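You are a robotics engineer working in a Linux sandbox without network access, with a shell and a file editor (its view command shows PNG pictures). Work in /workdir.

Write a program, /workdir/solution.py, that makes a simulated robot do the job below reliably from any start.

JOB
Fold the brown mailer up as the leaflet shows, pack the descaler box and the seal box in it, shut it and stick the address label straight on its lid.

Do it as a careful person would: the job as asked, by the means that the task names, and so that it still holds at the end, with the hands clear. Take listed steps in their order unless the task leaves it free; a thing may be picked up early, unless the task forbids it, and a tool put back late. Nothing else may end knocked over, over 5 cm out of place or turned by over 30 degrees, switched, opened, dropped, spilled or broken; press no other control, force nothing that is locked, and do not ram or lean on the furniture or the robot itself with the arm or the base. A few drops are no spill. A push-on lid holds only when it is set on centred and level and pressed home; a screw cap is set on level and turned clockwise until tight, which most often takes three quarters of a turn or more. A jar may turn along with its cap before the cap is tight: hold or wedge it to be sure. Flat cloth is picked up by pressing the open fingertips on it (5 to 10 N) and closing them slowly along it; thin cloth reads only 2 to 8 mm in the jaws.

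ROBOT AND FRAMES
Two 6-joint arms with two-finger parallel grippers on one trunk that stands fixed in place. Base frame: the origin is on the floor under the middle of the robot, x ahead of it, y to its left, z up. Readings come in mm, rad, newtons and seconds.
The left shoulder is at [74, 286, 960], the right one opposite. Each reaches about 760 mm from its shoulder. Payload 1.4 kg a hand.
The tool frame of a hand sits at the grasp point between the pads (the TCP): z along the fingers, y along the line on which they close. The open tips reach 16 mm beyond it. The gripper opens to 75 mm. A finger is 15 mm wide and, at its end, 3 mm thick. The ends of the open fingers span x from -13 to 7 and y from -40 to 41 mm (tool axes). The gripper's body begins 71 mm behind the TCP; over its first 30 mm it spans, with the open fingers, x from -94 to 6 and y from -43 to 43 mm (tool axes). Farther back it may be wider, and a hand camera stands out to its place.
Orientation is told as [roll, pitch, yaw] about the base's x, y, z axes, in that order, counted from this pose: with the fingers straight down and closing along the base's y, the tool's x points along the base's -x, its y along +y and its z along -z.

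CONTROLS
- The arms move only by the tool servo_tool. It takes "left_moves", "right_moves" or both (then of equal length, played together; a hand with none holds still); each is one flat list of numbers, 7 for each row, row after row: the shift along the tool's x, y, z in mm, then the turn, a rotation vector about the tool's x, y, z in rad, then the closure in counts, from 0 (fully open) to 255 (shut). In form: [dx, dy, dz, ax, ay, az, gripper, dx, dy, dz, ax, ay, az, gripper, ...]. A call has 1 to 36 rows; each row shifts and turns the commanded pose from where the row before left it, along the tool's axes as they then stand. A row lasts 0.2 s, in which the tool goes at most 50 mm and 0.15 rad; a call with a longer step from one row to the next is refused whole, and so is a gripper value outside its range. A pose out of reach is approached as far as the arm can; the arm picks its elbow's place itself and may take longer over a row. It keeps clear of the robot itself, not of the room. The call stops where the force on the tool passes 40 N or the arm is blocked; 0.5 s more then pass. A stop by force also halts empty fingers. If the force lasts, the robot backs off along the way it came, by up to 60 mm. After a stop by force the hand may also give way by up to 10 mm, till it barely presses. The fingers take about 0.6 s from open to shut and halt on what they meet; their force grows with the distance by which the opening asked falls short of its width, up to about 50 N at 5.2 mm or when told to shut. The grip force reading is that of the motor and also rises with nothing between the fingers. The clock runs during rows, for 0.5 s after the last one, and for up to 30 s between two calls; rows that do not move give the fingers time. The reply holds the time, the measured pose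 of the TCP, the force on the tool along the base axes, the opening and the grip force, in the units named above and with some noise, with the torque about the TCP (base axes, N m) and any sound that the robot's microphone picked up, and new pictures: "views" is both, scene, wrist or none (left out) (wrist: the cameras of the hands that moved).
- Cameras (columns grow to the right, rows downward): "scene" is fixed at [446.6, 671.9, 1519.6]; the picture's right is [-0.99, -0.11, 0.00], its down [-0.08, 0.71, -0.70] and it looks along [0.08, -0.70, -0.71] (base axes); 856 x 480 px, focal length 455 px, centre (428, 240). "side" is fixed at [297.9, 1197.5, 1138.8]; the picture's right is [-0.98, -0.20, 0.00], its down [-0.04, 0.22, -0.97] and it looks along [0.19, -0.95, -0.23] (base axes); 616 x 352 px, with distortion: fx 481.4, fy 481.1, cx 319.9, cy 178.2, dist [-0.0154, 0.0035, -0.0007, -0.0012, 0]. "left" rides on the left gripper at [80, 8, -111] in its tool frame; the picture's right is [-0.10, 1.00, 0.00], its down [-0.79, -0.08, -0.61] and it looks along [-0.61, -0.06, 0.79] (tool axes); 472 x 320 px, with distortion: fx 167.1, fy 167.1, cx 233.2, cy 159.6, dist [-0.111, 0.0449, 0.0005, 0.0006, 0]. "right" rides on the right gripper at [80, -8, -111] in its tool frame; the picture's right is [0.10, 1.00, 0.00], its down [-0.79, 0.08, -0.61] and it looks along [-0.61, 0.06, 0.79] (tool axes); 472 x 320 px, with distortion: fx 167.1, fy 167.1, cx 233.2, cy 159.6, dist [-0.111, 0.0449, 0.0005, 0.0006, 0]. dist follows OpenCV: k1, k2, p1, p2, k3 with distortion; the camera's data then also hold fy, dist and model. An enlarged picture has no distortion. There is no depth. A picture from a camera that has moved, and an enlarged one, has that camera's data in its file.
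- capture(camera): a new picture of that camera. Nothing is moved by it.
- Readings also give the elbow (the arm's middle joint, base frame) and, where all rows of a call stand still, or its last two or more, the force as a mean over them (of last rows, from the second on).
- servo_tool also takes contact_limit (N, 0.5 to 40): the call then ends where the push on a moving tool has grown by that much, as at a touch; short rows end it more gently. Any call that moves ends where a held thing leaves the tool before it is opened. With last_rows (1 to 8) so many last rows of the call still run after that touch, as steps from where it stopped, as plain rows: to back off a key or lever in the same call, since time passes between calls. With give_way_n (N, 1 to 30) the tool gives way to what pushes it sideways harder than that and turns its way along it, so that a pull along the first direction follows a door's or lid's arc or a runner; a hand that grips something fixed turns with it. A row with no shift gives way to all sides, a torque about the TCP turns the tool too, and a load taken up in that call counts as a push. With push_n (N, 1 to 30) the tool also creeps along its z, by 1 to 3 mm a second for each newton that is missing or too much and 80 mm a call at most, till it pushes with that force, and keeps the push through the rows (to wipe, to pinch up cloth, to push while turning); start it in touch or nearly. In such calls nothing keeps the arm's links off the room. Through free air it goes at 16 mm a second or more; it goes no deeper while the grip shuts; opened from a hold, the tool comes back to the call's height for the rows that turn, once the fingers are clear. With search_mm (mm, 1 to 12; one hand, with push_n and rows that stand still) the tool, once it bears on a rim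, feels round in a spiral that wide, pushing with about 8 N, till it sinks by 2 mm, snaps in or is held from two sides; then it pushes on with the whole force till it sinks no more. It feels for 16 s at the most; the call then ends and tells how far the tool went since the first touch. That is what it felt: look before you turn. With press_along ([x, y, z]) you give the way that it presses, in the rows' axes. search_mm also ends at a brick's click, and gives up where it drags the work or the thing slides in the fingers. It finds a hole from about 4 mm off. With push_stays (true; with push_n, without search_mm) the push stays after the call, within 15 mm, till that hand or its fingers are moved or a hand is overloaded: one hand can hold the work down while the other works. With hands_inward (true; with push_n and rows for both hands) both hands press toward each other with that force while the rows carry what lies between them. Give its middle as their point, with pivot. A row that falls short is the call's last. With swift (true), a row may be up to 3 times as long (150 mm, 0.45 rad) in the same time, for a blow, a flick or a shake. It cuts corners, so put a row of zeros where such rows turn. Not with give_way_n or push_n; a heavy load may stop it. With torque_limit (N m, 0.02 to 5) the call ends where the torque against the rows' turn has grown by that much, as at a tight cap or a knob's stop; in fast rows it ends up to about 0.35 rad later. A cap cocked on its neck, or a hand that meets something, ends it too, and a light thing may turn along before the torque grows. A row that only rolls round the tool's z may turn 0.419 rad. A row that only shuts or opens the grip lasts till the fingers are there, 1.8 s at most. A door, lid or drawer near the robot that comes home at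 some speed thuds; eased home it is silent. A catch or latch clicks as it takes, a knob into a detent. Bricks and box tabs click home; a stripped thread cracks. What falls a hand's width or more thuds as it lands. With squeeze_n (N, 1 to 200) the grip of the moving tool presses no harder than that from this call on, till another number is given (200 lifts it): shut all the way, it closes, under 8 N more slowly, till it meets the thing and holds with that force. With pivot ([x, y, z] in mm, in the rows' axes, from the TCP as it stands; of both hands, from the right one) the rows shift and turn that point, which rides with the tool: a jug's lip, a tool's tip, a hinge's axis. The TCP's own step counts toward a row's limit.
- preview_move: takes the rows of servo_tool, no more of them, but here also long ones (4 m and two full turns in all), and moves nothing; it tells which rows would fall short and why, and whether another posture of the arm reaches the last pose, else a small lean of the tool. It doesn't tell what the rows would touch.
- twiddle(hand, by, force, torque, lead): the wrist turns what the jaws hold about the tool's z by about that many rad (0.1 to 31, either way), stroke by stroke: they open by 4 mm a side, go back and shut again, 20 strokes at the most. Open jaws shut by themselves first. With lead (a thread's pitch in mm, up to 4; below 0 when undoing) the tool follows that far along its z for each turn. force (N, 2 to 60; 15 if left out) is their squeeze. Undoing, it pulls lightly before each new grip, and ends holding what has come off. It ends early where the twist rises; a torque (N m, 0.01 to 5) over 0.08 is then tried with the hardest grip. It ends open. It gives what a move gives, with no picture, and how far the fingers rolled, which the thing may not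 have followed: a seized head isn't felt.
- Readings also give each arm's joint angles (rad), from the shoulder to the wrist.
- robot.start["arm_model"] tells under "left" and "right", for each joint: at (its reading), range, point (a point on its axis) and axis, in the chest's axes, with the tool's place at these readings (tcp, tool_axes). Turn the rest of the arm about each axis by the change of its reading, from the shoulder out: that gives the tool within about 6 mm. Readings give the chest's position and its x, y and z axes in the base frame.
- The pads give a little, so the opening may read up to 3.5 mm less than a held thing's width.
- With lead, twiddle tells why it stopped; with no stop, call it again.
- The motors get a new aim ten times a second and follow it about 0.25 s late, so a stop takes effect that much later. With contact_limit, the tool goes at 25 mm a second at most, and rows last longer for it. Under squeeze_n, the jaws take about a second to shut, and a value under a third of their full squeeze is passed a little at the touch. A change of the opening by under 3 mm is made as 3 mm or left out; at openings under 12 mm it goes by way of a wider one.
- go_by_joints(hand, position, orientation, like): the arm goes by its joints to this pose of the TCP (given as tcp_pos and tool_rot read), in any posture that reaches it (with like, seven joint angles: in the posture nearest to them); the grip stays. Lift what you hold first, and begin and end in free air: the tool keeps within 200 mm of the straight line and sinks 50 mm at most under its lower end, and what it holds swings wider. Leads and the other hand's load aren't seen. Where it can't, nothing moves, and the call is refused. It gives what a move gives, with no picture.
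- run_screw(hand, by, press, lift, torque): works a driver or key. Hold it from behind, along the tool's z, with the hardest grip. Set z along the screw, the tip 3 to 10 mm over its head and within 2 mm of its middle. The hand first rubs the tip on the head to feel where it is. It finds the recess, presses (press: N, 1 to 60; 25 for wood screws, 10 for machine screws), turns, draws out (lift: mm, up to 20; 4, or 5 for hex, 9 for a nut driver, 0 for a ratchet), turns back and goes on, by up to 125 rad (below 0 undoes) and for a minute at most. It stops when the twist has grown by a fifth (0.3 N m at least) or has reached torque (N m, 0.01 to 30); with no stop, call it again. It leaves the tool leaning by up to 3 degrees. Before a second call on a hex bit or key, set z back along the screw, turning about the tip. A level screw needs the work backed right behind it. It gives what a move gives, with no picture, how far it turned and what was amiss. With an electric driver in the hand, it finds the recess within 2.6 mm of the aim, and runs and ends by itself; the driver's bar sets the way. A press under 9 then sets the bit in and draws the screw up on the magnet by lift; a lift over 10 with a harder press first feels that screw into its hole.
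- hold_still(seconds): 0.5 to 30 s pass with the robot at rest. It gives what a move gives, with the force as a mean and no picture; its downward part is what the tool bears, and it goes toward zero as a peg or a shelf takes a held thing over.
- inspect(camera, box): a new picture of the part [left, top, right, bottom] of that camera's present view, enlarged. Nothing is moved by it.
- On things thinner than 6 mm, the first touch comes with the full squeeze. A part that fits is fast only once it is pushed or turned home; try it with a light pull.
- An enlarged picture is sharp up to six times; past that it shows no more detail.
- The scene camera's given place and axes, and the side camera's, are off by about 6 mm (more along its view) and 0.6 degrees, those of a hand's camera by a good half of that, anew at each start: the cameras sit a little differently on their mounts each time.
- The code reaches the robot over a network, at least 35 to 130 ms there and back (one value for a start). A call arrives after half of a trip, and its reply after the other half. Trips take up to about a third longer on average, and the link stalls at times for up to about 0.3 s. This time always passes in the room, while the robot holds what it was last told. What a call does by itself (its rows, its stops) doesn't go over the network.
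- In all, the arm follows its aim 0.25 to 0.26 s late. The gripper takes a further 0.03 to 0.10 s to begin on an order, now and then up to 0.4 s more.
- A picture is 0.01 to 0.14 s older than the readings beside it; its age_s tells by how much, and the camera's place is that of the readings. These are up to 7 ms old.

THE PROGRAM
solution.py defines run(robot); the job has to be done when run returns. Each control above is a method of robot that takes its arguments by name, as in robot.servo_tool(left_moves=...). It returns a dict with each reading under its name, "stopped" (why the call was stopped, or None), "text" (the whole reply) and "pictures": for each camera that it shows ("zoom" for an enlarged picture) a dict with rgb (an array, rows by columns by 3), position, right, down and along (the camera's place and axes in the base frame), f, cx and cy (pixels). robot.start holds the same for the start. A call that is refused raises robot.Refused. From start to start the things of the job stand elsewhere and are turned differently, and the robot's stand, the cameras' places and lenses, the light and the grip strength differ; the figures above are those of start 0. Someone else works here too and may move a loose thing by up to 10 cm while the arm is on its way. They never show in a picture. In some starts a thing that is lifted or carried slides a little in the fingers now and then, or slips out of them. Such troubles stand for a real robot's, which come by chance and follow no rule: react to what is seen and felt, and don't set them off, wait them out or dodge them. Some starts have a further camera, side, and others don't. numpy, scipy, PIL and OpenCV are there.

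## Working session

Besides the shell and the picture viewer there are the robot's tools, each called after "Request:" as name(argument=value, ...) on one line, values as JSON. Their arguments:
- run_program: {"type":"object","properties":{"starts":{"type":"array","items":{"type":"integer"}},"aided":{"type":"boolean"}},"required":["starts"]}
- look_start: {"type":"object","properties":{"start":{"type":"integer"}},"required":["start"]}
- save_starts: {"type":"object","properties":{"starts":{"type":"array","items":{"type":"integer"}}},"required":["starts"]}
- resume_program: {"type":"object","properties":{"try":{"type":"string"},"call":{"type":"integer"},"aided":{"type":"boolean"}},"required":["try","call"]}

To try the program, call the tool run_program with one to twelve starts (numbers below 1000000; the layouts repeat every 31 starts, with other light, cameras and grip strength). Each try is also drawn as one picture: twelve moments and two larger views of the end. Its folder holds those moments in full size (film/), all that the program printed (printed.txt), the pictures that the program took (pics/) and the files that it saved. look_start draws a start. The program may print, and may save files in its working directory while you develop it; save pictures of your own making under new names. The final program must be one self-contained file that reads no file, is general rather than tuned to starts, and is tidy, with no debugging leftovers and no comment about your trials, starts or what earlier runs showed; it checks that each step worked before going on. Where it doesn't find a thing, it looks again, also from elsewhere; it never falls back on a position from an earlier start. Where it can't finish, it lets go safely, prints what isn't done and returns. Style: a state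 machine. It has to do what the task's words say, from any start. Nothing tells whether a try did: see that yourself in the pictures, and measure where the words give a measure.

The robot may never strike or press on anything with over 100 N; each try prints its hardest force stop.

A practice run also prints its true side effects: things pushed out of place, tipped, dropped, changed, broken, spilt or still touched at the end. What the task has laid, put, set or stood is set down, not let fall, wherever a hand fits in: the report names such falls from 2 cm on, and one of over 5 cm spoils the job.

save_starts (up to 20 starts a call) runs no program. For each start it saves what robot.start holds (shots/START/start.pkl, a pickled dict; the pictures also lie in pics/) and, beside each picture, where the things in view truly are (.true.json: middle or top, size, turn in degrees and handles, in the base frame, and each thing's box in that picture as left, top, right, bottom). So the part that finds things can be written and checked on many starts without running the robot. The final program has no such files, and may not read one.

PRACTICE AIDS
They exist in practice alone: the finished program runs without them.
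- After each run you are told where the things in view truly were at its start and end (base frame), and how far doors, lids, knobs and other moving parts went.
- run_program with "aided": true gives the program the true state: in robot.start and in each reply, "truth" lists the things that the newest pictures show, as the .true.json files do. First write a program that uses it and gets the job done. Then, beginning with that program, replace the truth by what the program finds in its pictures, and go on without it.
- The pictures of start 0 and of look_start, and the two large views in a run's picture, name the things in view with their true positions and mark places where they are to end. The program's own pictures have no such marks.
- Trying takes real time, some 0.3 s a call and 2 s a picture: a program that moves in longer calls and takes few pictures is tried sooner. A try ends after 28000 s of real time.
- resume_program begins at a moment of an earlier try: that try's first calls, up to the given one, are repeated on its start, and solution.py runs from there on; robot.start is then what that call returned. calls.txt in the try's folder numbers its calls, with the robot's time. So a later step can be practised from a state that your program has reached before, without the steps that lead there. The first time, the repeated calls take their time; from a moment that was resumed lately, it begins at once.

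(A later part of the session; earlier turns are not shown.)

```bash
cd /workdir && cat src/arms.py src/geometry.py src/mailer.py
```

```text
from geometry import *

# ---------------------------------------------------------------- the arms

SHOULDER = {"left": vec(60, 300, 960), "right": vec(60, -300, 960)}
UPPER_ARM, FOREARM, WRIST, HAND, HAND_OFFSET, ELBOW_BEND = 264.0, 252.3, 74.0, 166.5, 43.3, 0.2402
JOINT_LOW = vec(-2.583, -1.536, 0.49, -1.536, 0.035, -2.059)
JOINT_HIGH = vec(2.583, 2.059, 3.054, 1.536, 3.107, 2.059)
SERVO_GIVE = 1e-3 / vec(80, 80, 80, 10, 10, 10)  # rad per N mm, seen in the readings
LINK_GIVE = 1e-3 * np.radians([0.05, 0.03, 0.02, 0.55, 0.8, 0.6])  # rad per N mm, not seen in them
JOINT_PLAY = np.radians([0.12, 0.03, 0, 0, 0.03, 0.05])
MOST_STRAIN = 0.15  # rad; a joint that stays much farther than this behind its aim counts as blocked
BLOCKED = 4.5  # N, more than the joints' friction explains
OPEN = 75.0
TIP = vec(0, 0, 16)


def arm_points(side, q):
    """Tool position and axes, and the shoulder, elbow and two wrist points, at these joint angles."""
    out = vec(np.cos(q[0]), np.sin(q[0]), 0)
    across = vec(-out[1], out[0], 0)

    def link(angle):
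        return np.sin(angle) * out + np.cos(angle) * Z

    pitch = q[1] + q[2] + q[3]
    shoulder = SHOULDER[side] + 20 * out
    elbow = shoulder + UPPER_ARM * link(q[1])
    wrist = elbow + FOREARM * link(q[1] + q[2] - ELBOW_BEND)
    knuckle = wrist + WRIST * link(pitch)
    z = link(pitch) * np.sin(q[4]) - across * np.cos(q[4])
    y0 = link(pitch) * np.cos(q[4]) + across * np.sin(q[4])
    x0 = link(pitch + np.pi / 2)
    x, y = x0 * np.cos(q[5]) + y0 * np.sin(q[5]), y0 * np.cos(q[5]) - x0 * np.sin(q[5])
    return knuckle + HAND * z + HAND_OFFSET * x, np.array([x, y, z]).T, (shoulder, elbow, wrist, knuckle)


def arm_joints(side, position, axes, straightest=0.0):
    """Joint angles that put the tool there; for a pose too far away the elbow is as straight as is allowed."""
    x, z = axes[:, 0], axes[:, 2]
    knuckle = position - HAND * z - HAND_OFFSET * x - SHOULDER[side]
    heading = np.arctan2(knuckle[1], knuckle[0])
    out = vec(np.cos(heading), np.sin(heading), 0)
    across = vec(-out[1], out[0], 0)
    pitch = np.arctan2(z @ out, z[2]) % (2 * np.pi)
    swing = np.arccos(np.clip(-z @ across, -1, 1))
    r, h = knuckle @ out - 20 - WRIST * np.sin(pitch), knuckle[2] - WRIST * np.cos(pitch)
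    elbow = np.arccos(np.clip((r * r + h * h - UPPER_ARM**2 - FOREARM**2) / (2 * UPPER_ARM * FOREARM), -1, np.cos(straightest)))
    lift = np.arctan2(r, h) - np.arctan2(FOREARM * np.sin(elbow), UPPER_ARM + FOREARM * np.cos(elbow))
    x0 = np.cos(pitch) * out - np.sin(pitch) * Z
    y0 = (np.sin(pitch) * out + np.cos(pitch) * Z) * np.cos(swing) + across * np.sin(swing)
    return vec(heading, lift, elbow + ELBOW_BEND, pitch - lift - elbow - ELBOW_BEND, swing, np.arctan2(x @ y0, x @ x0))


def joint_room(q):
    return min((q - JOINT_LOW).min(), (JOINT_HIGH - q).min())


def jacobian(side, q, at):
    """Motion (shift over turn) of a point of the tool for each joint."""
    position, axes, (shoulder, elbow, wrist, knuckle) = arm_points(side, q)
    across = vec(-np.sin(q[0]), np.cos(q[0]), 0)
    spin = np.array([Z, across, across, across, np.cross(knuckle - wrist, across) / WRIST, axes[:, 2]])
    levers = position + axes @ at - np.array([SHOULDER[side], shoulder, elbow, wrist, knuckle, knuckle])
    return np.vstack([np.cross(spin, levers).T, spin.T])


def sag(side, q):
    """How far the hand's weight bends the wrist."""
    return LINK_GIVE * vec(0, 0, 0, 1, 1, 0) * jacobian(side, q, vec(-30, 0, -120))[2] * -8.8


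def arm_spheres(side, q, gap):
    """Rows of x, y, z, radius that cover an arm."""
    position, axes, (shoulder, elbow, wrist, knuckle) = arm_points(side, q)
    back = np.cross(knuckle - wrist, vec(-np.sin(q[0]), np.cos(q[0]), 0)) / WRIST
    rods = [(shoulder, elbow, 42, 7), (elbow, wrist, 40, 8), (wrist, knuckle, 34, 3),
            (knuckle + 25 * back, knuckle + 60 * back, 32, 2), (wrist + 25 * back, wrist + 55 * back, 28, 2)]
    hand = [((-43, 0, -180), (-43, 0, -100), 30, 4), ((0, 0, -118), (70, 0, -118), 12, 4), ((87, 0, -118),) * 2 + (22, 1)]
    hand += [((-82, y, -78), (-8, y, -78), 17, 4) for y in (-28, 0, 28)]
    for s in (-1, 1):
        y = s * gap / 2
        hand += [((-88, y + s * 13, -58), (-6, y + s * 13, -58), 15, 5), ((-50, y + s * 9, -40), (-4, y + s * 9, -36), 12, 3),
                 ((-22, y + s * 6, -16), (-2, y + s * 6, -16), 10, 2), ((-6, y + s * 3, -2), (0, y + s, 10), 8, 2)]
    rods += [(position + axes @ a, position + axes @ b, r, n) for a, b, r, n in hand]
    return np.vstack([np.c_[np.linspace(a, b, n), np.full(n, r)] for a, b, r, n in rods])


def gap_between(a, b):
    return (np.linalg.norm(a[:, None, :3] - b[None, :, :3], axis=2) - a[:, None, 3] - b[None, :, 3]).min()


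def gap_to_trunk(spheres):
    s = spheres[5:]
    return (np.hypot(np.maximum(s[:, 0] - 178, 0), np.maximum(abs(s[:, 2] - 850) - 50, 0)) - s[:, 3]).min()


class Goal:
    """Where a point of the tool is to be, how the tool is turned, its opening, and the force it exerts there."""

    def __init__(self, point, axes, gap=0.0, at=TIP, force=(0, 0, 0)):
        self.point, self.axes, self.gap = np.array(point, float), axes, float(gap)
        self.at, self.force = np.array(at, float), np.array(force, float)

    @property
    def position(self):
        return self.point - self.axes @ self.at

    def but(self, **changes):
        return Goal(**{**vars(self), **changes})

    def shifted(self, shift, **changes):
        return self.but(point=self.point + shift, **changes)

    def held_at(self, at):
        return self.but(point=self.position + self.axes @ at, at=at)

    def turned(self, centre, turn, **changes):
        return self.but(point=centre + turn @ (self.point - centre), axes=turn @ self.axes).but(**changes)

    def carried(self, start, end, **changes):
        """This goal, moved along with a thing from one frame to another."""
        return self.but(point=end(start.local(self.point)), axes=end.axes @ start.axes.T @ self.axes, **changes)

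    def toward(self, other, t):
        start = self.held_at(other.at)
        return other.but(point=start.point + t * (other.point - start.point), force=start.force + t * (other.force - start.force),
                         axes=start.axes @ rotation(t * rotation_vector(start.axes.T @ other.axes)))


class Arm:
    """One arm: its readings, its present aim, and how its true pose differs from the read one."""

    holding, adrift, load = False, False, np.zeros((0, 4))

    def __init__(self, side, reply):
        self.side = side
        self.errors = np.zeros(17)  # joint zeros, shift and tilt of the shoulder, shift and turn of the camera
        self.read(reply)
        self.resync()

    @property
    def loaded(self):
        return self.holding and len(self.load) > 0

    def unload(self):
        self.holding, self.load = False, Arm.load

    def read(self, reply):
        axes = Rotation.from_euler("xyz", reply[self.side + "_tool_rot"]).as_matrix() * [-1, 1, -1]
        self.joints = arm_joints(self.side, vec(*reply[self.side + "_tcp_pos"]), axes)
        self.gap, self.posture = reply[self.side + "_finger_gap"], list(reply[self.side + "_joint angles"])
        self.wrench = np.r_[reply[self.side + "_contact_force"], 1000 * vec(*reply[self.side + "_ft_torque"])]

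    def resync(self):
        """Takes the aim from the readings: it lies as far beyond the joints as it must to make the force that is read."""
        force = -self.wrench[:3] * (np.linalg.norm(self.wrench[:3]) > BLOCKED)
        self.aim, self.trim = self.joints + SERVO_GIVE * (force @ jacobian(self.side, self.joints, np.zeros(3))[:3]), np.zeros(6)
        self.goal = Goal(*self.pose(), gap=getattr(self, "goal", self).gap, at=np.zeros(3))

    def bent(self, joints):
        strain = self.aim - joints
        return joints + sag(self.side, joints) - strain * LINK_GIVE / SERVO_GIVE - JOINT_PLAY * np.tanh(strain / 0.003)

    def pose_at(self, bent, errors):
        position, axes, _ = arm_points(self.side, bent + errors[:6])
        tilt, base = rotation([*errors[9:11], 0]), SHOULDER[self.side]
        return base + errors[6:9] + tilt @ (position - base), tilt @ axes

    def pose(self):
        return self.pose_at(self.bent(self.joints), self.errors)

    def point(self, at=TIP):
        position, axes = self.pose()
        return position + axes @ at

    def joints_for(self, goal):
        tilt, base = rotation([*self.errors[9:11], 0]), SHOULDER[self.side]
        q = arm_joints(self.side, base + (goal.position - base - self.errors[6:9]) @ tilt, tilt.T @ goal.axes, 0.29) - self.errors[:6]
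        return q - sag(self.side, q)

    def aim_for(self, goal):
        q = self.joints_for(goal)
        torques = goal.force @ jacobian(self.side, q, goal.at)[:3]
        strain = abs(SERVO_GIVE * torques + self.trim).max()
        aim = q + ((SERVO_GIVE + LINK_GIVE) * torques + self.trim) * MOST_STRAIN / max(strain, MOST_STRAIN)
        return np.clip(aim, JOINT_LOW + 0.01, JOINT_HIGH - 0.01)

    def goal_at(self, joints, **rest):
        return Goal(*self.pose_at(joints + sag(self.side, joints), self.errors), at=np.zeros(3), **rest)

    def reaches(self, goal):
        """Whether the arm comes at least near to a goal."""
        joints = self.joints_for(goal)
        return joint_room(joints) > -0.15 and np.linalg.norm(self.goal_at(joints).position - goal.position) < 20

    def spheres(self, joints=None, gap=None):
        """Spheres that cover the arm and its load, as it stands or at other joint angles."""
        joints = (self.joints if joints is None else joints) + self.errors[:6]
        spheres = arm_spheres(self.side, joints, self.gap if gap is None else gap)
        if self.loaded:
            position, axes, _ = arm_points(self.side, joints)
            spheres = np.vstack([spheres, np.c_[position + self.load[:, :3] @ axes.T, self.load[:, 3]]])
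        return spheres + [*self.errors[6:9], 0]

    def push(self):
        """The force that the tool exerts, reckoned from how far the joints stay behind their aim."""
        weight = 1 / vec(1, 1.5, 1.5, 0.25, 0.15, 0.15)
        lever = jacobian(self.side, self.joints, self.goal.at)[:3].T
        return np.linalg.lstsq(lever * weight[:, None], (self.aim - self.joints) / SERVO_GIVE * weight, rcond=None)[0]

    def miss(self, pressed=()):
        """Shift and turn from the true pose to the goal, without the shift along the directions pressed."""
        position, axes = self.pose()
        shift = self.goal.point - position - axes @ self.goal.at
        for direction in pressed:
            shift -= unit(direction) * (shift @ unit(direction))
        return np.r_[shift, rotation_vector(self.goal.axes @ axes.T)]

    def correct(self, pressed=(), gain=1.0):
        weight = vec(1, 1, 1, 150, 150, 150)
        motion = jacobian(self.side, self.joints, self.goal.at) * weight[:, None]
        change = np.linalg.solve(motion.T @ motion + 25.0**2 * np.eye(6), motion.T @ (weight * self.miss(pressed)))
        limit = vec(0.04, 0.04, 0.05, 0.15, 0.15, 0.1)
        self.trim = np.clip(self.trim + gain * change, -limit, limit)


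class Hands:
    """Moves both arms, in true coordinates."""

    def __init__(self, robot):
        self.robot, self.heard = robot, ""
        self.arms = {side: Arm(side, robot.start) for side in SHOULDER}

    def __getitem__(self, side):
        return self.arms[side]

    def take(self, reply):
        for arm in self.arms.values():
            arm.read(reply)
        self.heard += reply.get("heard") or ""
        return reply

    def anchor(self, side):
        """Commands the pose that an arm is in, so that its aim is known exactly again; if that is refused, the aim is estimated."""
        arm = self[side]
        arm.resync()
        joints, (position, axes, _) = arm.joints, arm_points(side, arm.joints)
        try:
            reply = self.robot.go_by_joints(hand=side, position=position.tolist(), like=arm.posture,
                                            orientation=Rotation.from_matrix(axes * [-1, 1, -1]).as_euler("xyz").tolist())
            arm.aim, arm.adrift = joints, bool(self.take(reply)["stopped"])
        except self.robot.Refused:
            arm.adrift = True

    def move(self, speed=150.0, turn=35.0, dwell=0, options=None, **paths):
        """Each hand named goes straight from goal to goal; speed in mm and turn in degrees a second."""
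        paths = {side: path if isinstance(path, list) else [path] for side, path in paths.items()}
        steps = {side: [] for side in paths}
        last = {side: self[side].goal for side in paths}
        for k in range(max(map(len, paths.values()))):
            goals = {side: path[min(k, len(path) - 1)] for side, path in paths.items()}
            seconds = 0.01
            for side, goal in goals.items():
                a, b = (arm_points(side, self[side].aim_for(g)) for g in (last[side], goal))
                seconds = max(seconds, np.linalg.norm(a[0] - b[0]) / speed,
                              np.degrees(np.linalg.norm(rotation_vector(a[1].T @ b[1]))) / turn)
            count = int(np.ceil(seconds / 0.2))
            for side, goal in goals.items():
                steps[side] += [last[side].toward(goal, (i + 1) / count) for i in range(count)]
            last = goals
        self.play({side: goals + goals[-1:] * dwell for side, goals in steps.items()}, options or {})

    def rows_for(self, steps):
        """The rows that take the hands through their goals: for each hand, the row itself and the aim and goal at its end."""
        rows, aims = [], {side: self[side].aim for side in steps}
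        for index, goals in enumerate(dict(zip(steps, row)) for row in zip(*steps.values())):
            targets, legs = {side: self[side].aim_for(goal) for side, goal in goals.items()}, {}
            for side in steps:
                if not self[side].reaches(goals[side]):
                    raise Trouble(f"the {side} hand cannot reach {goals[side].point.round()}")
                (p0, r0, _), (p1, r1, _) = arm_points(side, aims[side]), arm_points(side, targets[side])
                legs[side] = (p1 - p0) @ r0, rotation_vector(r0.T @ r1)
            count = int(max(max(np.linalg.norm(shift) / 49, np.linalg.norm(turn) / 0.148) for shift, turn in legs.values())) + 1
            for i in range(count):
                rows.append({side: ([*(shift @ rotation(turn * i / count) / count), *(turn / count),
                                     round(255 * (1 - np.clip(goals[side].gap / OPEN, 0, 1)))],
                                    aims[side] + (targets[side] - aims[side]) * (i + 1) / count, goals[side])
                             for side, (shift, turn) in legs.items()} | {"step": index, "whole": i == count - 1})
            aims = targets
        return rows

    def play(self, steps, options, retries=1):
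        """Sends the rows. Where a call is cut short, the hands take up their aims again and go on from there, once."""
        rows = self.rows_for(steps)
        while rows:
            size = max(i for i, row in enumerate(rows[:36]) if row["whole"]) + 1
            batch, rows = rows[:size], rows[size:]
            moves = {side + "_moves": [float(v) for row in batch for v in row[side][0]] for side in steps}
            reply = self.take(self.robot.servo_tool(views="none", **moves, **options))
            for side in steps:
                _, self[side].aim, self[side].goal = batch[-1][side]
            cut = reply["stopped"] or next((reply[key] for key in reply if "out of reach" in key), None)
            if cut:
                idle = {side: (arm.goal, arm.trim) for side, arm in self.arms.items() if side not in steps and reply["stopped"]}
                for side in [*steps, *idle]:
                    self.anchor(side)
                for side, (goal, self[side].trim) in idle.items():
                    self.move(speed=80, **{side: goal})
                near = all(np.linalg.norm(self[side].point(goals[-1].at) - goals[-1].point) < 12 for side, goals in steps.items())
                lost = [side for side in steps if "left the tool" in cut and side in cut.split(":")[0] and self[side].holding]
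                for side in lost:
                    self[side].unload()
                if lost or not (retries or near):
                    raise Trouble(f"a move was cut short: {cut}")
                if retries:
                    row = re.search(r"row (\d+)", cut)
                    step = batch[min(int(row[1]), size) - 1 if row else -1]["step"]
                    self.play({side: goals[step:] for side, goals in steps.items()}, options, retries - 1)
                return

    def settle(self, side, pressed=(), within=0.7, tries=4):
        """Corrects the aim until the hand is at its goal, other than along the directions it presses."""
        arm = self[side]
        for _ in range(tries):
            miss, trim = arm.miss(pressed), arm.trim
            if np.linalg.norm(miss[:3]) < within and np.linalg.norm(miss[3:]) < 0.02:
                break
            arm.correct(pressed)
            self.move(dwell=1, **{side: arm.goal})
            if (arm.push() - arm.goal.force) @ unit(miss[:3]) > BLOCKED:
                arm.trim = trim
                self.move(**{side: arm.goal})
                break

    def track(self, side, goals, pressed=(), speed=60.0):
        """Follows the goals one by one, correcting the aim on the way."""
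        for goal in goals:
            self.move(speed=speed, **{side: goal})
            self[side].correct(pressed(goal) if callable(pressed) else pressed, gain=0.6)

    def press(self, dwell=1, **forces):
        """Each hand named exerts a force from where it now is."""
        for side in forces:
            self[side].trim = np.zeros(6)
        self.move(speed=80, dwell=dwell, **{side: self[side].goal.but(point=self[side].point(self[side].goal.at), force=force) for side, force in forces.items()})

    def wait(self, seconds=0.5):
        self.take(self.robot.hold_still(seconds=seconds))
import re
from collections import Counter

import cv2
import numpy as np
from scipy.ndimage import gaussian_filter1d, map_coordinates
from scipy.optimize import least_squares
from scipy.spatial.transform import Rotation

# ---------------------------------------------------------------- geometry (mm, N; degrees where named so)

TABLE = 740.0
X, Y, Z = np.eye(3)


def vec(*values):
    return np.array(values, float)


def unit(v):
    return np.asarray(v, float) / np.linalg.norm(v)


def rotation(vector):
    return cv2.Rodrigues(np.array(vector, float))[0]


def rotation_vector(matrix):
    return Rotation.from_matrix(matrix).as_rotvec()


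def about(axis, degrees):
    return rotation(unit(axis) * np.radians(degrees))


def polar(degrees):
    return np.cos(np.radians(degrees)), np.sin(np.radians(degrees))


def wrap(degrees, period=360.0):
    return (degrees + period / 2) % period - period / 2


def tool_axes(fingers, flat_side):
    """Axes of a hand whose fingers point one way and whose flat (camera) side faces another."""
    z = unit(fingers)
    x = unit(flat_side - z * (z @ flat_side))
    return np.column_stack([x, np.cross(z, x), z])


class Frame:
    """A place on the table: an origin, turned about the vertical by yaw degrees."""

    def __init__(self, x, y, yaw, z=TABLE):
        self.origin, self.yaw, self.axes = vec(x, y, z), float(yaw), about(Z, yaw)

    def __call__(self, *point):
        return self.origin + np.asarray(point if len(point) == 3 else point[0], float) @ self.axes.T

    def local(self, point):
        return (point - self.origin) @ self.axes

    def moved(self, dx, dy, turn):
        other = Frame(self.origin[0] + dx, self.origin[1] + dy, self.yaw + turn, self.origin[2])
        other.axes = about(Z, turn) @ self.axes
        return other

    def within(self, x, y, z=0.0, turn=0.0):
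        """A level place that is given in this one's axes."""
        x, y, z = self(x, y, z)
        return Frame(x, y, self.yaw + turn, z)

    def raised(self, height, pivot=(0, 0, 0), turn=np.eye(3)):
        """This place lifted off the table, and tilted about one of its points by a turn in its own axes."""
        other = Frame(0, 0, self.yaw)
        other.origin, other.axes = self(pivot - turn @ pivot) + height * Z, self.axes @ turn
        return other


class Trouble(Exception):
    """A step did not go as it should."""
from geometry import *

# ---------------------------------------------------------------- the mailer
# Its own axes: u to its right, v toward its lid, from the middle of its floor.

CARD = 3.0
WALL = 63.0
HALF_DEPTH, HALF_WIDTH, EAR_HINGE, WING_HINGE = 61.5, 98.3, 94.8, 87.0
LID_HINGE, FLAP_HINGE, FLAP_EDGE, SIDE_EDGE = 124.4, 244.6, 303.0, 230.3
SIGN = {"left": -1, "right": 1}


def symmetric(half):
    return half + [(-u, v) for u, v in half[::-1]]


def panel_table():
    """name: (parent, a point of the hinge, the way in which the panel lies from it, corners)"""
    ear = [(EAR_HINGE, 64.5), (149, 64.5), (153, 68.5), (153, 106), (129, 120), (EAR_HINGE, 122)]
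    wing = [(WING_HINGE, 128), (100, 131), (115, 140), (130, 158), (142, 178), (142, 220), (WING_HINGE, 238)]
    panels = {
        "floor": (None, (0, 0), Y, symmetric([(HALF_WIDTH, -HALF_DEPTH), (HALF_WIDTH, HALF_DEPTH)])),
        "front": ("floor", (0, -HALF_DEPTH), -Y, symmetric([(95, -LID_HINGE), (95, -HALF_DEPTH)])),
        "back": ("floor", (0, HALF_DEPTH), Y, symmetric([(95, HALF_DEPTH), (95, LID_HINGE)])),
        "lid": ("back", (0, LID_HINGE), Y, symmetric([(88, LID_HINGE), (88, FLAP_HINGE)])),
        "flap": ("lid", (0, FLAP_HINGE), Y, symmetric([(83, FLAP_HINGE), (83, 283), (77, 297), (63, FLAP_EDGE)])),
    }
    for side, s in SIGN.items():
        for name, parent, hinge, corners in (
                ("front ear", "front", EAR_HINGE, [(u, -v) for u, v in ear[::-1]]),
                ("back ear", "back", EAR_HINGE, ear),
                ("wing", "lid", WING_HINGE, wing),
                ("outer", "floor", HALF_WIDTH, [(HALF_WIDTH, -63), (161.4, -63), (161.4, 63), (HALF_WIDTH, 63)]),
                ("rim", f"{side} outer", 161.4, [(161.4, -59), (168.2, -59), (168.2, 59), (161.4, 59)]),
                ("inner", f"{side} rim", 168.2, [(168.2, -59), (230, -56), (230, 56), (168.2, 59)])):
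            panels[f"{side} {name}"] = parent, (s * hinge, 0), s * X, [(s * u, v) for u, v in corners[::s]]
    return panels


PANELS = panel_table()


def crease_length(panel):
    _, _, outward, corners = PANELS[panel]
    return np.ptp(np.array(corners) @ np.cross(outward, Z)[:2])


def panel_poses(angles):
    """For each panel the turn and shift that take its points from the flat blank to the folded mailer."""
    poses = {}
    for name, (parent, hinge, outward, _) in PANELS.items():
        turn, shift = poses.get(parent, (np.eye(3), np.zeros(3)))
        fold, pivot = about(np.cross(outward, Z), angles.get(name, 0.0)), vec(*hinge, CARD / 2)
        poses[name] = turn @ fold, shift + turn @ (pivot - fold @ pivot)
    return poses


def blank_outline(step=3.0):
    """Points on the flat blank's upper edge, and the way along the edge (card on the left) at each."""
    lines = [[(11, -124.4), (95, -124.4)], [(95, -122), (129, -120), (153, -106), (153, -68.5)],
             [(168.2, -59), (230, -56), (230, -48)], [(230, -17), (230, 17)], [(230, 48), (230, 56), (168.2, 59)],
             [(153, 68.5), (153, 106), (129, 120), (105, 121.4)], [(115, 140), (130, 158), (142, 178), (142, 220), (90, 237)],
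             [(83, 247), (83, 283), (77, 297), (63, 303), (0, 303)]]
    points, ways = [], []
    for line in lines + [[(-u, v) for u, v in line[::-1]] for line in lines]:
        for a, b in zip(line, line[1:]):
            a, b = vec(*a, CARD), vec(*b, CARD)
            count = max(1, int(np.linalg.norm(b - a) / step))
            points += [a + (b - a) * (i + 0.5) / count for i in range(count)]
            ways += [unit(b - a)] * count
    return np.array(points), np.array(ways)
```

```bash
cd /workdir && cat src/skills.py src/dev.py
```

```text
from seeing import *

# ---------------------------------------------------------------- what both hands know how to do

CREASE_MOMENT = 0.9  # N mm for each mm of a crease's length
LEAFLET_FOOT = vec(660, -10)  # the leaflet's easel takes up the table beyond this corner
U, V = X, Y
OTHER = {"left": "right", "right": "left"}
DETOURS = sorted((vec(aside, -lift, fold, lift - fold, 0, 0) for aside in (0, 0.3, 0.6) for lift in (0, 0.15, 0.3, 0.5, 0.75)
                  for fold in (0, 0.35, -0.3)), key=np.linalg.norm)


def leaning(along_u, along_v, flat_side):
    """Axes of a hand whose fingers point down and by so many degrees along u and v."""
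    return tool_axes(vec(np.tan(np.radians(along_u)), np.tan(np.radians(along_v)), -1), flat_side)


def touching(point, axes, direction, gap=0.0, force=0.0, finger=None):
    """The goal in which the foremost part of the fingertips, or of the one on that side, meets a point and pushes."""
    sides = (-1, 1) if finger is None else (np.sign(axes[:, 1] @ finger),)
    corners = np.array([(x, s * (gap / 2 + y), TIP[2]) for x in (-7, 7) for s in sides for y in (0, 3)])
    lead = corners @ axes.T @ direction
    weights = np.exp(lead - lead.max())
    return Goal(point, axes, gap, weights @ corners / weights.sum(), force * direction)


class Skills:
    def __init__(self, robot):
        self.hands = Hands(robot)
        self.eyes = Eyes(self.hands)
        self.mailer, self.held, self.at_work, self.calibrated = None, None, (), False
        self.parking = {side: min((vec(-SIGN[side] * heading, 0.0, 1.65, 1.35, np.pi / 2, 0) for heading in (0.8, 1.2, 1.6, 2.0)),
                                  key=lambda joints: self.eyes.share_hidden(arm_spheres(side, joints, OPEN))) for side in SIGN}

    def clearance(self, side, joints, gap, things):
        """The least distance of an arm from the robot, the table, the things on the board and the spheres given."""
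        spheres = self.hands[side].spheres(joints, gap)
        beside_board = np.hypot(np.maximum(spheres[:, 1] - 30, 0), np.maximum(spheres[:, 2] - TABLE - 90, 0))
        return min(gap_to_trunk(spheres), gap_between(spheres, things),
                   (np.minimum(spheres[:, 2] - TABLE, beside_board) - spheres[:, 3]).min())

    def in_the_way(self, side):
        return np.vstack([self.hands[OTHER[side]].spheres()] + ([self.mailer.spheres()] if self.mailer else []))

    def room(self, side, goals, blocks=(), things=None):
        """The least room of an arm in any of the goals: to its limits, at 100 mm a radian, and to the robot, table, blocks and spheres."""
        arm, least = self.hands[side], np.inf
        for goal in goals:
            joints = arm.joints_for(goal)
            miss = np.linalg.norm(arm.goal_at(joints).position - goal.position)
            least = min(least, 100 * min(joint_room(joints) - 0.06, np.sin(joints[4]) - 0.15) - miss)
            if least < 0:
                break
            spheres = arm.spheres(joints, goal.gap)
            thick = spheres[spheres[:, 3] > 11]
            before_leaflet = np.maximum(LEAFLET_FOOT[0] + (thick[:, 2] - TABLE) / 2 - thick[:, 0], LEAFLET_FOOT[1] - thick[:, 1])
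            least = min(least, gap_to_trunk(spheres) - 10, (np.minimum(thick[:, 2] - TABLE, before_leaflet) - thick[:, 3]).min(),
                        np.inf if things is None else gap_between(spheres, things) - 10,
                        *(block.gaps(thick).min() for block in blocks))
        return least

    def lookout(self, side, target, distance, unlike=None):
        """Takes a hand to where its camera sees a point from above, if told so from another side than before, and gives that view;
        where it cannot get, the scene camera has to do."""
        ray, things, choices = about(Y, -12) @ Z, self.in_the_way(side), []
        for heading in range(0, 360, 30):
            for slant, bearing in [(0, 0)] + [(slant, bearing) for slant in (15, 30, 45) for bearing in range(0, 360, 45)]:
                tilt = about(vec(*polar(bearing), 0), slant)
                axes = tilt @ tool_axes(-Z, vec(*polar(heading), 0)) @ about(Y, 12)
                goal = Goal(target - distance * axes @ ray, axes, OPEN, CAMERA_PLACE[side])
                room = self.room(side, [goal])
                if room > 5:
                    room = min(room, self.clearance(side, self.hands[side].joints_for(goal), OPEN, things) - 15)
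                novelty = 0 if unlike is None else min(30, np.degrees(np.arccos(np.clip(-tilt[:, 2] @ unit(target - unlike), -1, 1))))
                choices.append((min(room, 25) - slant / 3 + novelty / 2 - 100 * (room < 5), goal))
        merit, goal = max(choices, key=lambda choice: choice[0])
        if merit < -50:
            self.park(side)
            return self.eyes.scene_view(target, distance)
        self.swing(side, goal.held_at(TIP))
        self.hands.wait()
        return self.eyes.hand_view(side)

    def swing(self, side, goal):
        """Takes a hand through free air, by way of the joints, with the least detour that keeps it clear."""
        arm, things = self.hands[side], self.in_the_way(side)
        if arm.adrift:
            self.hands.anchor(side)
        start, end, share = arm.joints_for(arm.goal), arm.joints_for(goal), np.linspace(0, 1, 13)[:, None]
        gap, best = max(arm.gap, goal.gap), (-np.inf, None)
        for detour in DETOURS:
            path = start + (end - start) * share + np.sin(np.pi * share) * detour * [-SIGN[side], 1, 1, 1, 1, 1]
            path[1:-1] = np.clip(path[1:-1], JOINT_LOW + 0.08, JOINT_HIGH - 0.08)
            gaps = np.array([self.clearance(side, joints, gap, things) for joints in path])
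            spare = (gaps - np.minimum(20, np.minimum(gaps[0] + 60 * share, gaps[-1] + 60 * (1 - share))[:, 0] - 3)).min()
            best = max(best, (spare, path), key=lambda pair: pair[0])
            if spare >= 0:
                break
        arm.trim = np.zeros(6)
        count = 2 if abs(end - start).max() < 0.9 else 1
        self.hands.move(speed=240, turn=42, **{side: [arm.goal_at(joints, gap=goal.gap) for joints in best[1][count:-1:count]] + [goal]})

    def park(self, *sides):
        for side in sides:
            if not self.parked(side):
                self.swing(side, self.hands[side].goal_at(self.parking[side], gap=0 if self.hands[side].loaded else OPEN))

    def parked(self, side):
        return abs(self.hands[side].joints - self.parking[side]).max() < 0.2

    def look(self, doubts=(), drift=8.0, least=0.2):
        """Measures where the mailer lies, and the creases in doubt, with every camera that may see it."""
        views = [self.eyes.scene_view(self.mailer.place(0, 30, 0), 300)] + [self.eyes.hand_view(side) for side in SIGN if not self.parked(side)]
        mailer, share, sure = fit_thing(views, self.mailer, dict(doubts), drift)
        self.note_look(views, mailer, share, sure)
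        if share < least:
            raise Trouble("the mailer does not look as it should")
        self.mailer = mailer
        if self.held:
            self.note_hold(*self.held[:2])

    def lies_at(self, spot, within):
        return np.linalg.norm(self.mailer.place.origin - spot.origin) < within

    def note_hold(self, side, spot):
        """Notes where a spot of the floor, and the mailer's heading, lie in the hand that holds it."""
        position, axes = self.hands[side].pose()
        self.held = side, spot, (self.mailer.place(spot) - position) @ axes, self.mailer.place.axes[:, 0] @ axes

    def follow(self):
        """Takes the mailer's place from the hand that holds it."""
        side, spot, point, heading = self.held
        position, axes = self.hands[side].pose()
        yaw = self.mailer.place.yaw + wrap(np.degrees(np.arctan2(*(axes @ heading)[1::-1])) - self.mailer.place.yaw)
        self.mailer.place = Frame(*(position + axes @ point - about(Z, yaw) @ spot)[:2], yaw)

    def pin(self, side, point, axes, force=14.0, gap=0.0, above=90.0):
        """Presses the fingertips down on a point."""
        hands, goal = self.hands, touching(point, axes, -Z, gap, force)
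        free = goal.but(force=(0, 0, 0))
        self.swing(side, free.shifted(above * unit(Z - axes[:, 2])))
        hands.move(speed=100, **{side: free.shifted(6 * Z)})
        hands.settle(side, within=2)
        hands.move(speed=50, **{side: goal})

    def drag(self, side, target):
        """Draws the mailer along with the hand that pins it."""
        arm, place = self.hands[side], self.mailer.place
        pinned = arm.goal.shifted(target - place.origin)
        self.hands.move(speed=80, **{side: [arm.goal.but(force=-6 * Z), pinned.but(force=2.6 * unit(target - place.origin) - 6 * Z)]})
        self.hands.settle(side, pressed=[Z], within=2)
        self.hands.move(**{side: pinned})
        self.mailer.place = Frame(*target[:2], place.yaw)

    def lift_off(self, side, way=None):
        """Takes the strain off an arm, sideways first, and draws the hand back."""
        arm = self.hands[side]
        free = Goal(*arm.pose(), arm.goal.gap, np.zeros(3)).held_at(arm.goal.at)
        way = 90 * unit(Z - free.axes[:, 2]) if way is None else way
        arm.trim = np.zeros(6)
        self.hands.move(speed=100, **{side: [free.but(force=Z * min(0, arm.goal.force[2]))] * 2 + [free, free.shifted(way)]})

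    def let_go(self, side, gap=36, way=None):
        """Takes the strain off an arm, opens its fingers and draws it back: the way given, or else up and away."""
        arm = self.hands[side]
        free = Goal(*arm.pose(), arm.goal.gap, np.zeros(3))
        other = self.hands[OTHER[side]].spheres()
        least = min(20, gap_between(arm.spheres(), other))

        def clear(way):
            return all(arm.reaches(goal) and gap_between(arm.spheres(arm.joints_for(goal)), other) > least - 3
                       for goal in (free.shifted(way / 3), free.shifted(way)))

        if way is None:
            ways = [78 * unit(Z - free.axes[:, 2]), -70 * free.axes[:, 2], 70 * Z, 60 * unit(SHOULDER[side] + 300 * Z - free.point)]
            way = next(filter(clear, ways), 0 * Z)
        arm.trim, arm.holding = np.zeros(6), arm.loaded
        self.hands.move(speed=80, **{side: free})
        self.hands.move(dwell=2, **{side: free.but(gap=gap)})
        self.hands.move(**{side: free.shifted(way, gap=gap)})

    def release(self):
        """The hand that holds the mailer lets it go."""
        held, self.held = self.held, None
        if held:
            self.let_go(held[0])

    def clear_hands(self):
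        """Both hands let go of the mailer and go to rest; what one carries, it keeps."""
        for side, arm in self.hands.arms.items():
            if not self.parked(side) and not (self.held and self.held[0] == side):
                self.let_go(side, 0 if arm.loaded else min(OPEN, arm.gap + 24))
        self.release()
        self.park("left", "right")

    def scoop(self, side, panel, edge, axes, degrees, push, gap=OPEN, follow=1.0, curl=0.0):
        """Lifts a panel off the table: the pad of one open finger presses against its edge and rises with it."""
        hands, place = self.hands, self.mailer.place
        _, hinge, outward, _ = PANELS[panel]
        hinge = place(*(vec(*edge) - outward[:2] * ((vec(*edge) - hinge) @ outward[:2])), CARD / 2)
        outward = place.axes @ outward
        lowest = touching(hinge, axes, -Z, gap).at
        at = vec(lowest[0], np.sign(axes[:, 1] @ outward) * gap / 2, TIP[2])
        goal = Goal(place(*edge, max(0, (axes @ (at - lowest))[2])), axes, gap, at)
        beside = goal.shifted(7 * outward)
        self.swing(side, beside.shifted(60 * unit(Z - axes[:, 2])))
        hands.move(speed=100, **{side: beside.shifted(8 * Z)})
        hands.settle(side, within=1.5)
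        hands.move(speed=40, **{side: [beside.but(force=-3 * Z), goal.but(force=-3 * Z - push * outward)]})
        self.show("on edge", side)
        lift, crease = CREASE_MOMENT * crease_length(panel) / np.linalg.norm(goal.point - hinge), np.cross(outward, Z)
        path = []
        for angle in np.linspace(0, degrees, 7)[1:]:
            turn = about(crease, angle)
            point = hinge + turn @ (goal.point - hinge) * (1 - curl * (angle / degrees) ** 2)
            force = turn @ ((1 + lift * min(1, angle / 15)) * Z - push * outward)
            path.append(goal.but(point=point, axes=about(crease, follow * angle) @ axes, force=force))
        hands.move(speed=200, turn=42, **{side: path})
        self.show("scooped", side)
        eased = hands[side].goal.but(force=(0, 0, 0))
        hands.move(speed=60, **{side: [eased, eased.shifted(turn @ (25 * outward + 10 * Z))]})

    def pushing(self, panel, spot, axes, angle, gap=0.0, off=0.0, finger=None):
        """The goal in which the fingertips hold a panel at an angle by a spot on its underside, or stand off from it."""
        _, hinge, outward, _ = PANELS[panel]
        turn, shift = Mailer(self.mailer.place, {**self.mailer.angles, panel: angle}).poses()[panel]
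        force = 0.0 if off else CREASE_MOMENT * crease_length(panel) / ((vec(*spot) - hinge) @ outward[:2])
        return touching(turn @ vec(*spot, -off) + shift, axes, turn[:, 2], gap, force, finger)

    def calibration_goals(self, side, count):
        """Postures, as unlike each other as can be, from which the hand's camera sees the blank."""
        arm, place, choices = self.hands[side], self.mailer.place, []
        dice = np.random.default_rng(0)
        for _ in range(100000):
            if len(choices) == 150:
                break
            point = place(dice.uniform(-170, 130), dice.uniform(-170, 200), dice.uniform(45, 130))
            axes = rotation(vec(dice.uniform(-0.9, 0.9), dice.uniform(-0.8, 0.3), 0)) @ about(Z, dice.uniform(-150, 150)) @ tool_axes(-Z, -X)
            goal = Goal(point, axes, OPEN)
            eye, look = goal.position + axes @ CAMERA_PLACE[side], axes @ CAMERA_AXES[side][:, 2]
            if look[2] > -0.55 or np.linalg.norm(eye + look * (TABLE - eye[2]) / look[2] - place(0, 50, 0)) > 150:
                continue
            joints = arm.joints_for(goal)
            spheres = arm_spheres(side, joints, OPEN)
            floor = TABLE + np.where(spheres[:, 1] < 90, 115, 35)
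            if joint_room(joints) > 0.15 and gap_to_trunk(spheres) > 30 and (spheres[:, 2] - spheres[:, 3] > floor).all():
                choices.append((joints, goal))
        weight = vec(2, 1.5, 1, 1, 1.3, 0.5)
        chosen = [min(choices, key=lambda choice: abs(choice[0][4] - np.pi / 2) + abs(choice[0][5]) - 2 * joint_room(choice[0]))]
        while len(chosen) < count:
            chosen.append(max(choices, key=lambda choice: min(np.linalg.norm((choice[0] - c[0]) * weight) for c in chosen)))
        return [chosen[0][1]] + [goal for _, goal in sorted(chosen[1:], key=lambda choice: choice[0][5])]

    def calibrate(self):
        """Measures the arms' and the cameras' errors against the flat blank."""
        hands, eyes = self.hands, self.eyes
        eyes.scene_error = np.zeros(6), eyes.scene.position
        for side in SIGN:
            hands[side].errors = np.zeros_like(hands[side].errors)
        scene = eyes.scene_view(self.mailer.place(0, 70, 0), 330)
        in_scene, _ = find_blank(scene.camera)
        place, sightings, mounts = in_scene, [], {}
        self.mailer = Mailer(place)
        for side in SIGN:
            arm, shots = hands[side], []
            goals = self.calibration_goals(side, 11)
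            for goal in goals:
                self.swing(side, goal)
                hands.wait()
                camera = eyes.picture(side)
                shots.append((camera, joints_of_picture(arm, camera)))
            self.park(side)
            brightest = shots[0][0].placed(np.zeros(3), np.eye(3))
            brightest.image = np.percentile([camera.image for camera, _ in shots], 75, axis=0)
            mounts[side] = fit_mount(side, brightest)
            if mounts[side] is None:
                raise Trouble(f"the {side} hand's fingers were not seen")
            hidden = hand_mask(in_hand(brightest, side, mounts[side]), OPEN)
            for camera, joints in shots:
                pivot = arm.pose_at(joints, arm.errors)[0]
                found = locate_camera(true_camera(arm, camera, joints, arm.errors), place, hidden, pivot)
                if found:
                    seen = found[0].placed(place.local(found[0].position), place.axes.T @ found[0].axes)
                    sightings.append((side, joints, place.local(pivot), seen, found[1]))
                    place, misses = fit_arms(hands, sightings, mounts, place)
            if sum(sighting[0] == side for sighting in sightings) < 7 or np.median(misses) > 2.5:
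                raise Trouble(f"the {side} arm could not be measured against the blank")
        pivot, (after, _) = in_scene.origin, find_blank(eyes.scene_view(in_scene(0, 70, 0), 330).camera)
        if np.linalg.norm(after.origin - pivot) > 6 or abs(after.yaw - in_scene.yaw) > 2:
            raise Trouble("the mailer was moved while the arms were measured")
        rough = np.r_[place.origin - pivot, 0, 0, np.radians(place.yaw - in_scene.yaw)]
        points, ways = blank_outline()
        moved = scene.camera.moved(rough, pivot)
        fit = fit_camera(moved, moved.warmth(), place(points), ways @ place.axes.T, place.origin,
                         vec(3, 3, 10, 0.012, 0.012, 0.005), (6, 4, 3, 2), scene.hidden | moved.dark(2))
        true, given = moved.moved(fit[0], place.origin), eyes.scene
        eyes.scene_error = np.r_[true.position - given.position, rotation_vector(true.axes @ scene.camera.axes.T @ rotation(eyes.scene_error[0][3:]))], given.position
        self.mailer, self.calibrated = Mailer(place), True
"""experiment helpers: a spying robot, checkpoints for resume, dry runs"""
import pickle,glob,os,sys,traceback,json
from job import *
np.set_printoptions(precision=1,suppress=True,linewidth=200)
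SHORT={'front wall':'F','back wall':'B','right front ear':'rfe','left front ear':'lfe','right back ear':'rbe','left back ear':'lbe','right outer wall':'RO','left outer wall':'LO','right wall top':'RT','left wall top':'LT','right inner wall':'RI','left inner wall':'LI','lid':'LID','tuck flap':'TF','right lid wing':'rw','left lid wing':'lw'}
KNOWN={'stopped','text','time_s','pictures','truth','chest position','chest axes'}
class Spy:
    def __init__(s,robot): s.robot=robot;s.start=dict(robot.start);s.start['pictures']={'scene':pickle.load(open('/workdir/shots/0/start.pkl','rb'))['pictures']['scene'],**robot.start.get('pictures',{})};s.n=0;s.truth=robot.start.get('truth');s.Refused=robot.Refused;s.last=robot.start;s.log=[];s.known={}
    def __getattr__(s,name):
        def call(**k):
            r=getattr(s.robot,name)(**k);s.n+=1
            if r.get('truth'): s.truth=r['truth'];s.known.update(s.things())
            if 'left_tcp_pos' in r:
                s.last=r;extra={k:v for k,v in r.items() if k not in KNOWN and not k.startswith(('left_','right_')) and 'joints allow' not in k and k!='stops so far'}
                if extra: print('   #%d extra'%s.n,extra)
            s.log.append((s.n,name,s.angles(),r.get('time_s')))
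            return r
        return call
    def things(s):
        t=s.truth;t=t['things'] if isinstance(t,dict) else t
        return {x['name']:x for x in t or []}
    def angles(s):
        now=s.things();th={**s.known,**now};m=th.get('brown mailer',{})
        return '%s y%d%s '%(','.join(str(int(v)) for v in m.get('centre',[])),m.get('yaw',0),' t%d'%m['tilt'] if m.get('tilt') else '')+' '.join('%s%s%d'%(SHORT.get(n[13:],n[13:]),'=' if n in now else '?',t['now']) for n,t in sorted(th.items()) if 'now' in t and abs(t['now'])>=1)
class Stop(Exception): pass
class Dev(Job):
    dry=False
    def __init__(s,robot):
        s.spy=Spy(robot);Job.__init__(s,s.spy);s.spy.wrenches=[];take=s.hands.take
        def spying(reply):
            s.spy.wrenches+=[(s.spy.n-1,h,a.aim.copy(),a.joints.copy(),a.wrench) for h,a in s.hands.arms.items() if hasattr(a,'wrench')];return take(reply)
        s.hands.take=spying
    def show(s,tag,*sides):
        o='#%d %s'%(s.spy.n,tag);f=lambda v:','.join('%.0f'%x for x in v)
        for h in sides:
            a=s.hands[h];M=s.mailer.place.axes if s.mailer else np.eye(3);o+=' |%s e%s F%s'%(h[0],f(-a.miss()[:3]@M),f(a.push()@M))+' o%.0f'%np.linalg.norm(arm_points(h,a.aim)[0]-arm_points(h,a.joints)[0])+(' g%.1f'%a.gap if abs(a.gap-a.goal.gap)>1.5 else '')
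        print(o,'|',s.spy.angles())
    def tell(s,tag=''):
        m=s.mailer;print('   seen',tag,m.place.origin[:2],'%.1f'%m.place.yaw,' '.join('%s=%.0f'%(''.join(w[0] for w in n.split()) if ' ' in n else n,a) for n,a in m.angles.items() if abs(a)>=1))
    def look(s,*a,**k):
        if not s.dry: Job.look(s,*a,**k)
    def note_look(s,views,mailer,share,sure):
        m=mailer;print('#%d   seen q%.2f'%(s.spy.n,share),m.place.origin[:2],'%.1f'%m.place.yaw,' '.join('%s=%.0f~%.0f'%(''.join(w[0] for w in n.split()) if ' ' in n else n,m.angles[n],v) for n,v in sure.items()),'|',s.spy.angles());s.overlay(views,'v',mailer)
    def note_trouble(s):
        msg='#%d TROUBLE %s %s'%(s.spy.n,sys.exc_info()[1],[l.strip().split(', line ')[-1] for l in traceback.format_exc().split('\n') if 'File' in l][1:-1]);print(msg);s.troubles_seen=getattr(s,'troubles_seen',[])+['#%d %s: %s'%(s.spy.n,getattr(s,'reached',''),str(sys.exc_info()[1])[:90])]
        s.show('trouble','left','right')
        if s.mailer: s.snap()
        if len(s.troubles_seen)>=getattr(s,'most',99): raise Stop()
    def note(s,text,thing=None,view=None):
        if thing is not None:
            t={**s.spy.known,**s.spy.things()}.get(thing.name);text+=' %s %.1f'%(thing.place.origin,thing.place.yaw)
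            if t: text+=' true %s %s'%(t['centre'],t['yaw'])
        print('#%d %s'%(s.spy.n,text))
        if view is not None and not s.dry: s.overlay([view],'t',thing)
    def checkpoint(s,name):
        if s.dry: return
        st={k:v for k,v in vars(s).items() if k not in('spy','hands','eyes')}
        pickle.dump((s.spy.n,st,s.hands.arms,{k:v for k,v in vars(s.eyes).items() if k not in('hands','robot')}),open('cp_%s.pkl'%name,'wb'));print('checkpoint',name,'call',s.spy.n)
    def mark(s,name):
        s.marks=getattr(s,'marks',Counter());s.marks[name]+=1;s.show('MARK '+name+' t%.0f'%s.spy.last.get('time_s',0));s.reached=name;s.checkpoint(name+(str(s.marks[name]) if s.marks[name]>1 else ''))
        if name==getattr(s,'until',None): raise Stop()
    def restore(s,run,name):
        s.spy.n,st,s.hands.arms,ey=pickle.load(open(glob.glob('/workdir/runs/%s*/cp_%s.pkl'%(run,name))[0],'rb'));st.pop('dry',0);[st.pop(k,0) for k in('touching','most','until','troubles_seen')];vars(s).update(st);vars(s.eyes).update(ey)
        if s.dry: return s.spy.robot.set(s.hands.arms)
        for h,a in s.hands.arms.items():
            a.read(s.spy.start)
            if np.linalg.norm(a.push()+a.wrench[:3])>7: g=a.goal;print('DESYNC',h,a.push(),a.wrench[:3]);a.resync();a.holding or s.hands.move(**{h:g})
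    def snap(s,cam='scene',centre=None,half=220):
        if s.dry: return
        if cam in SIGN: return s.eyes.picture(cam)
        c=s.eyes.scene if cam=='scene' else s.cams.get(cam) or Camera(pickle.load(open('/workdir/shots/0/start.pkl','rb'))['pictures']['side'])
        P=s.mailer.place(0,0,50) if centre is None else centre;x,y=c.project(P);h=half/((P-c.position)@c.axes[:,2])*c.focal[0];H,W=c.image.shape[:2]
        s.spy.inspect(camera=cam,box=[int(max(0,x-h*1.3)),int(max(0,y-h)),int(min(W,x+h*1.3)),int(min(H,y+h))])
    def overlay(s,views,name,thing=None):
        for i,v in enumerate(views):
            im=np.ascontiguousarray(np.uint8(v.camera.image[...,::-1]));k=2 if im.shape[1]<500 else 1;im=cv2.resize(im,None,fx=k,fy=k)
            for p in v.camera.project((thing or s.mailer).edges()[0][::2]): cv2.circle(im,tuple(int(x) for x in np.clip((p+.5)*k,-9,5000)),0,(0,0,255),-1)
            cv2.imwrite('ov_%04d_%s%d.png'%(s.spy.n,name,i),im)
def experiment(f,quiet=False):
    def run(robot):
        d=Dev(robot);d.dry=getattr(robot,'dry',False) is True
        d.cams={k:Camera(v) for k,v in robot.start.get('pictures',{}).items() if k in('scene','side')}
        out=sys.stdout
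        if quiet and not d.dry: sys.stdout=open('log.txt','w')
        try: f(d)
        except Stop: pass
        except Trouble as e:
            msg='TROUBLE %s %s'%(e,[l.strip().split(', line ')[-1] for l in traceback.format_exc().split('\n') if 'File' in l][1:-1]);print(msg)
            if sys.stdout is not out: print(msg,file=out)
            d.show('trouble','left','right');d.snap()
        finally:
            sys.stdout.flush();sys.stdout=out
            if quiet: print('reached',getattr(d,'reached',None),*getattr(d,'troubles_seen',[]),sep='\n')
            if not d.dry: pickle.dump(d.spy.log,open('log.pkl','wb'));pickle.dump(d.spy.wrenches,open('wrench.pkl','wb'))
    return run
def quietly(f): return experiment(f,True)
```

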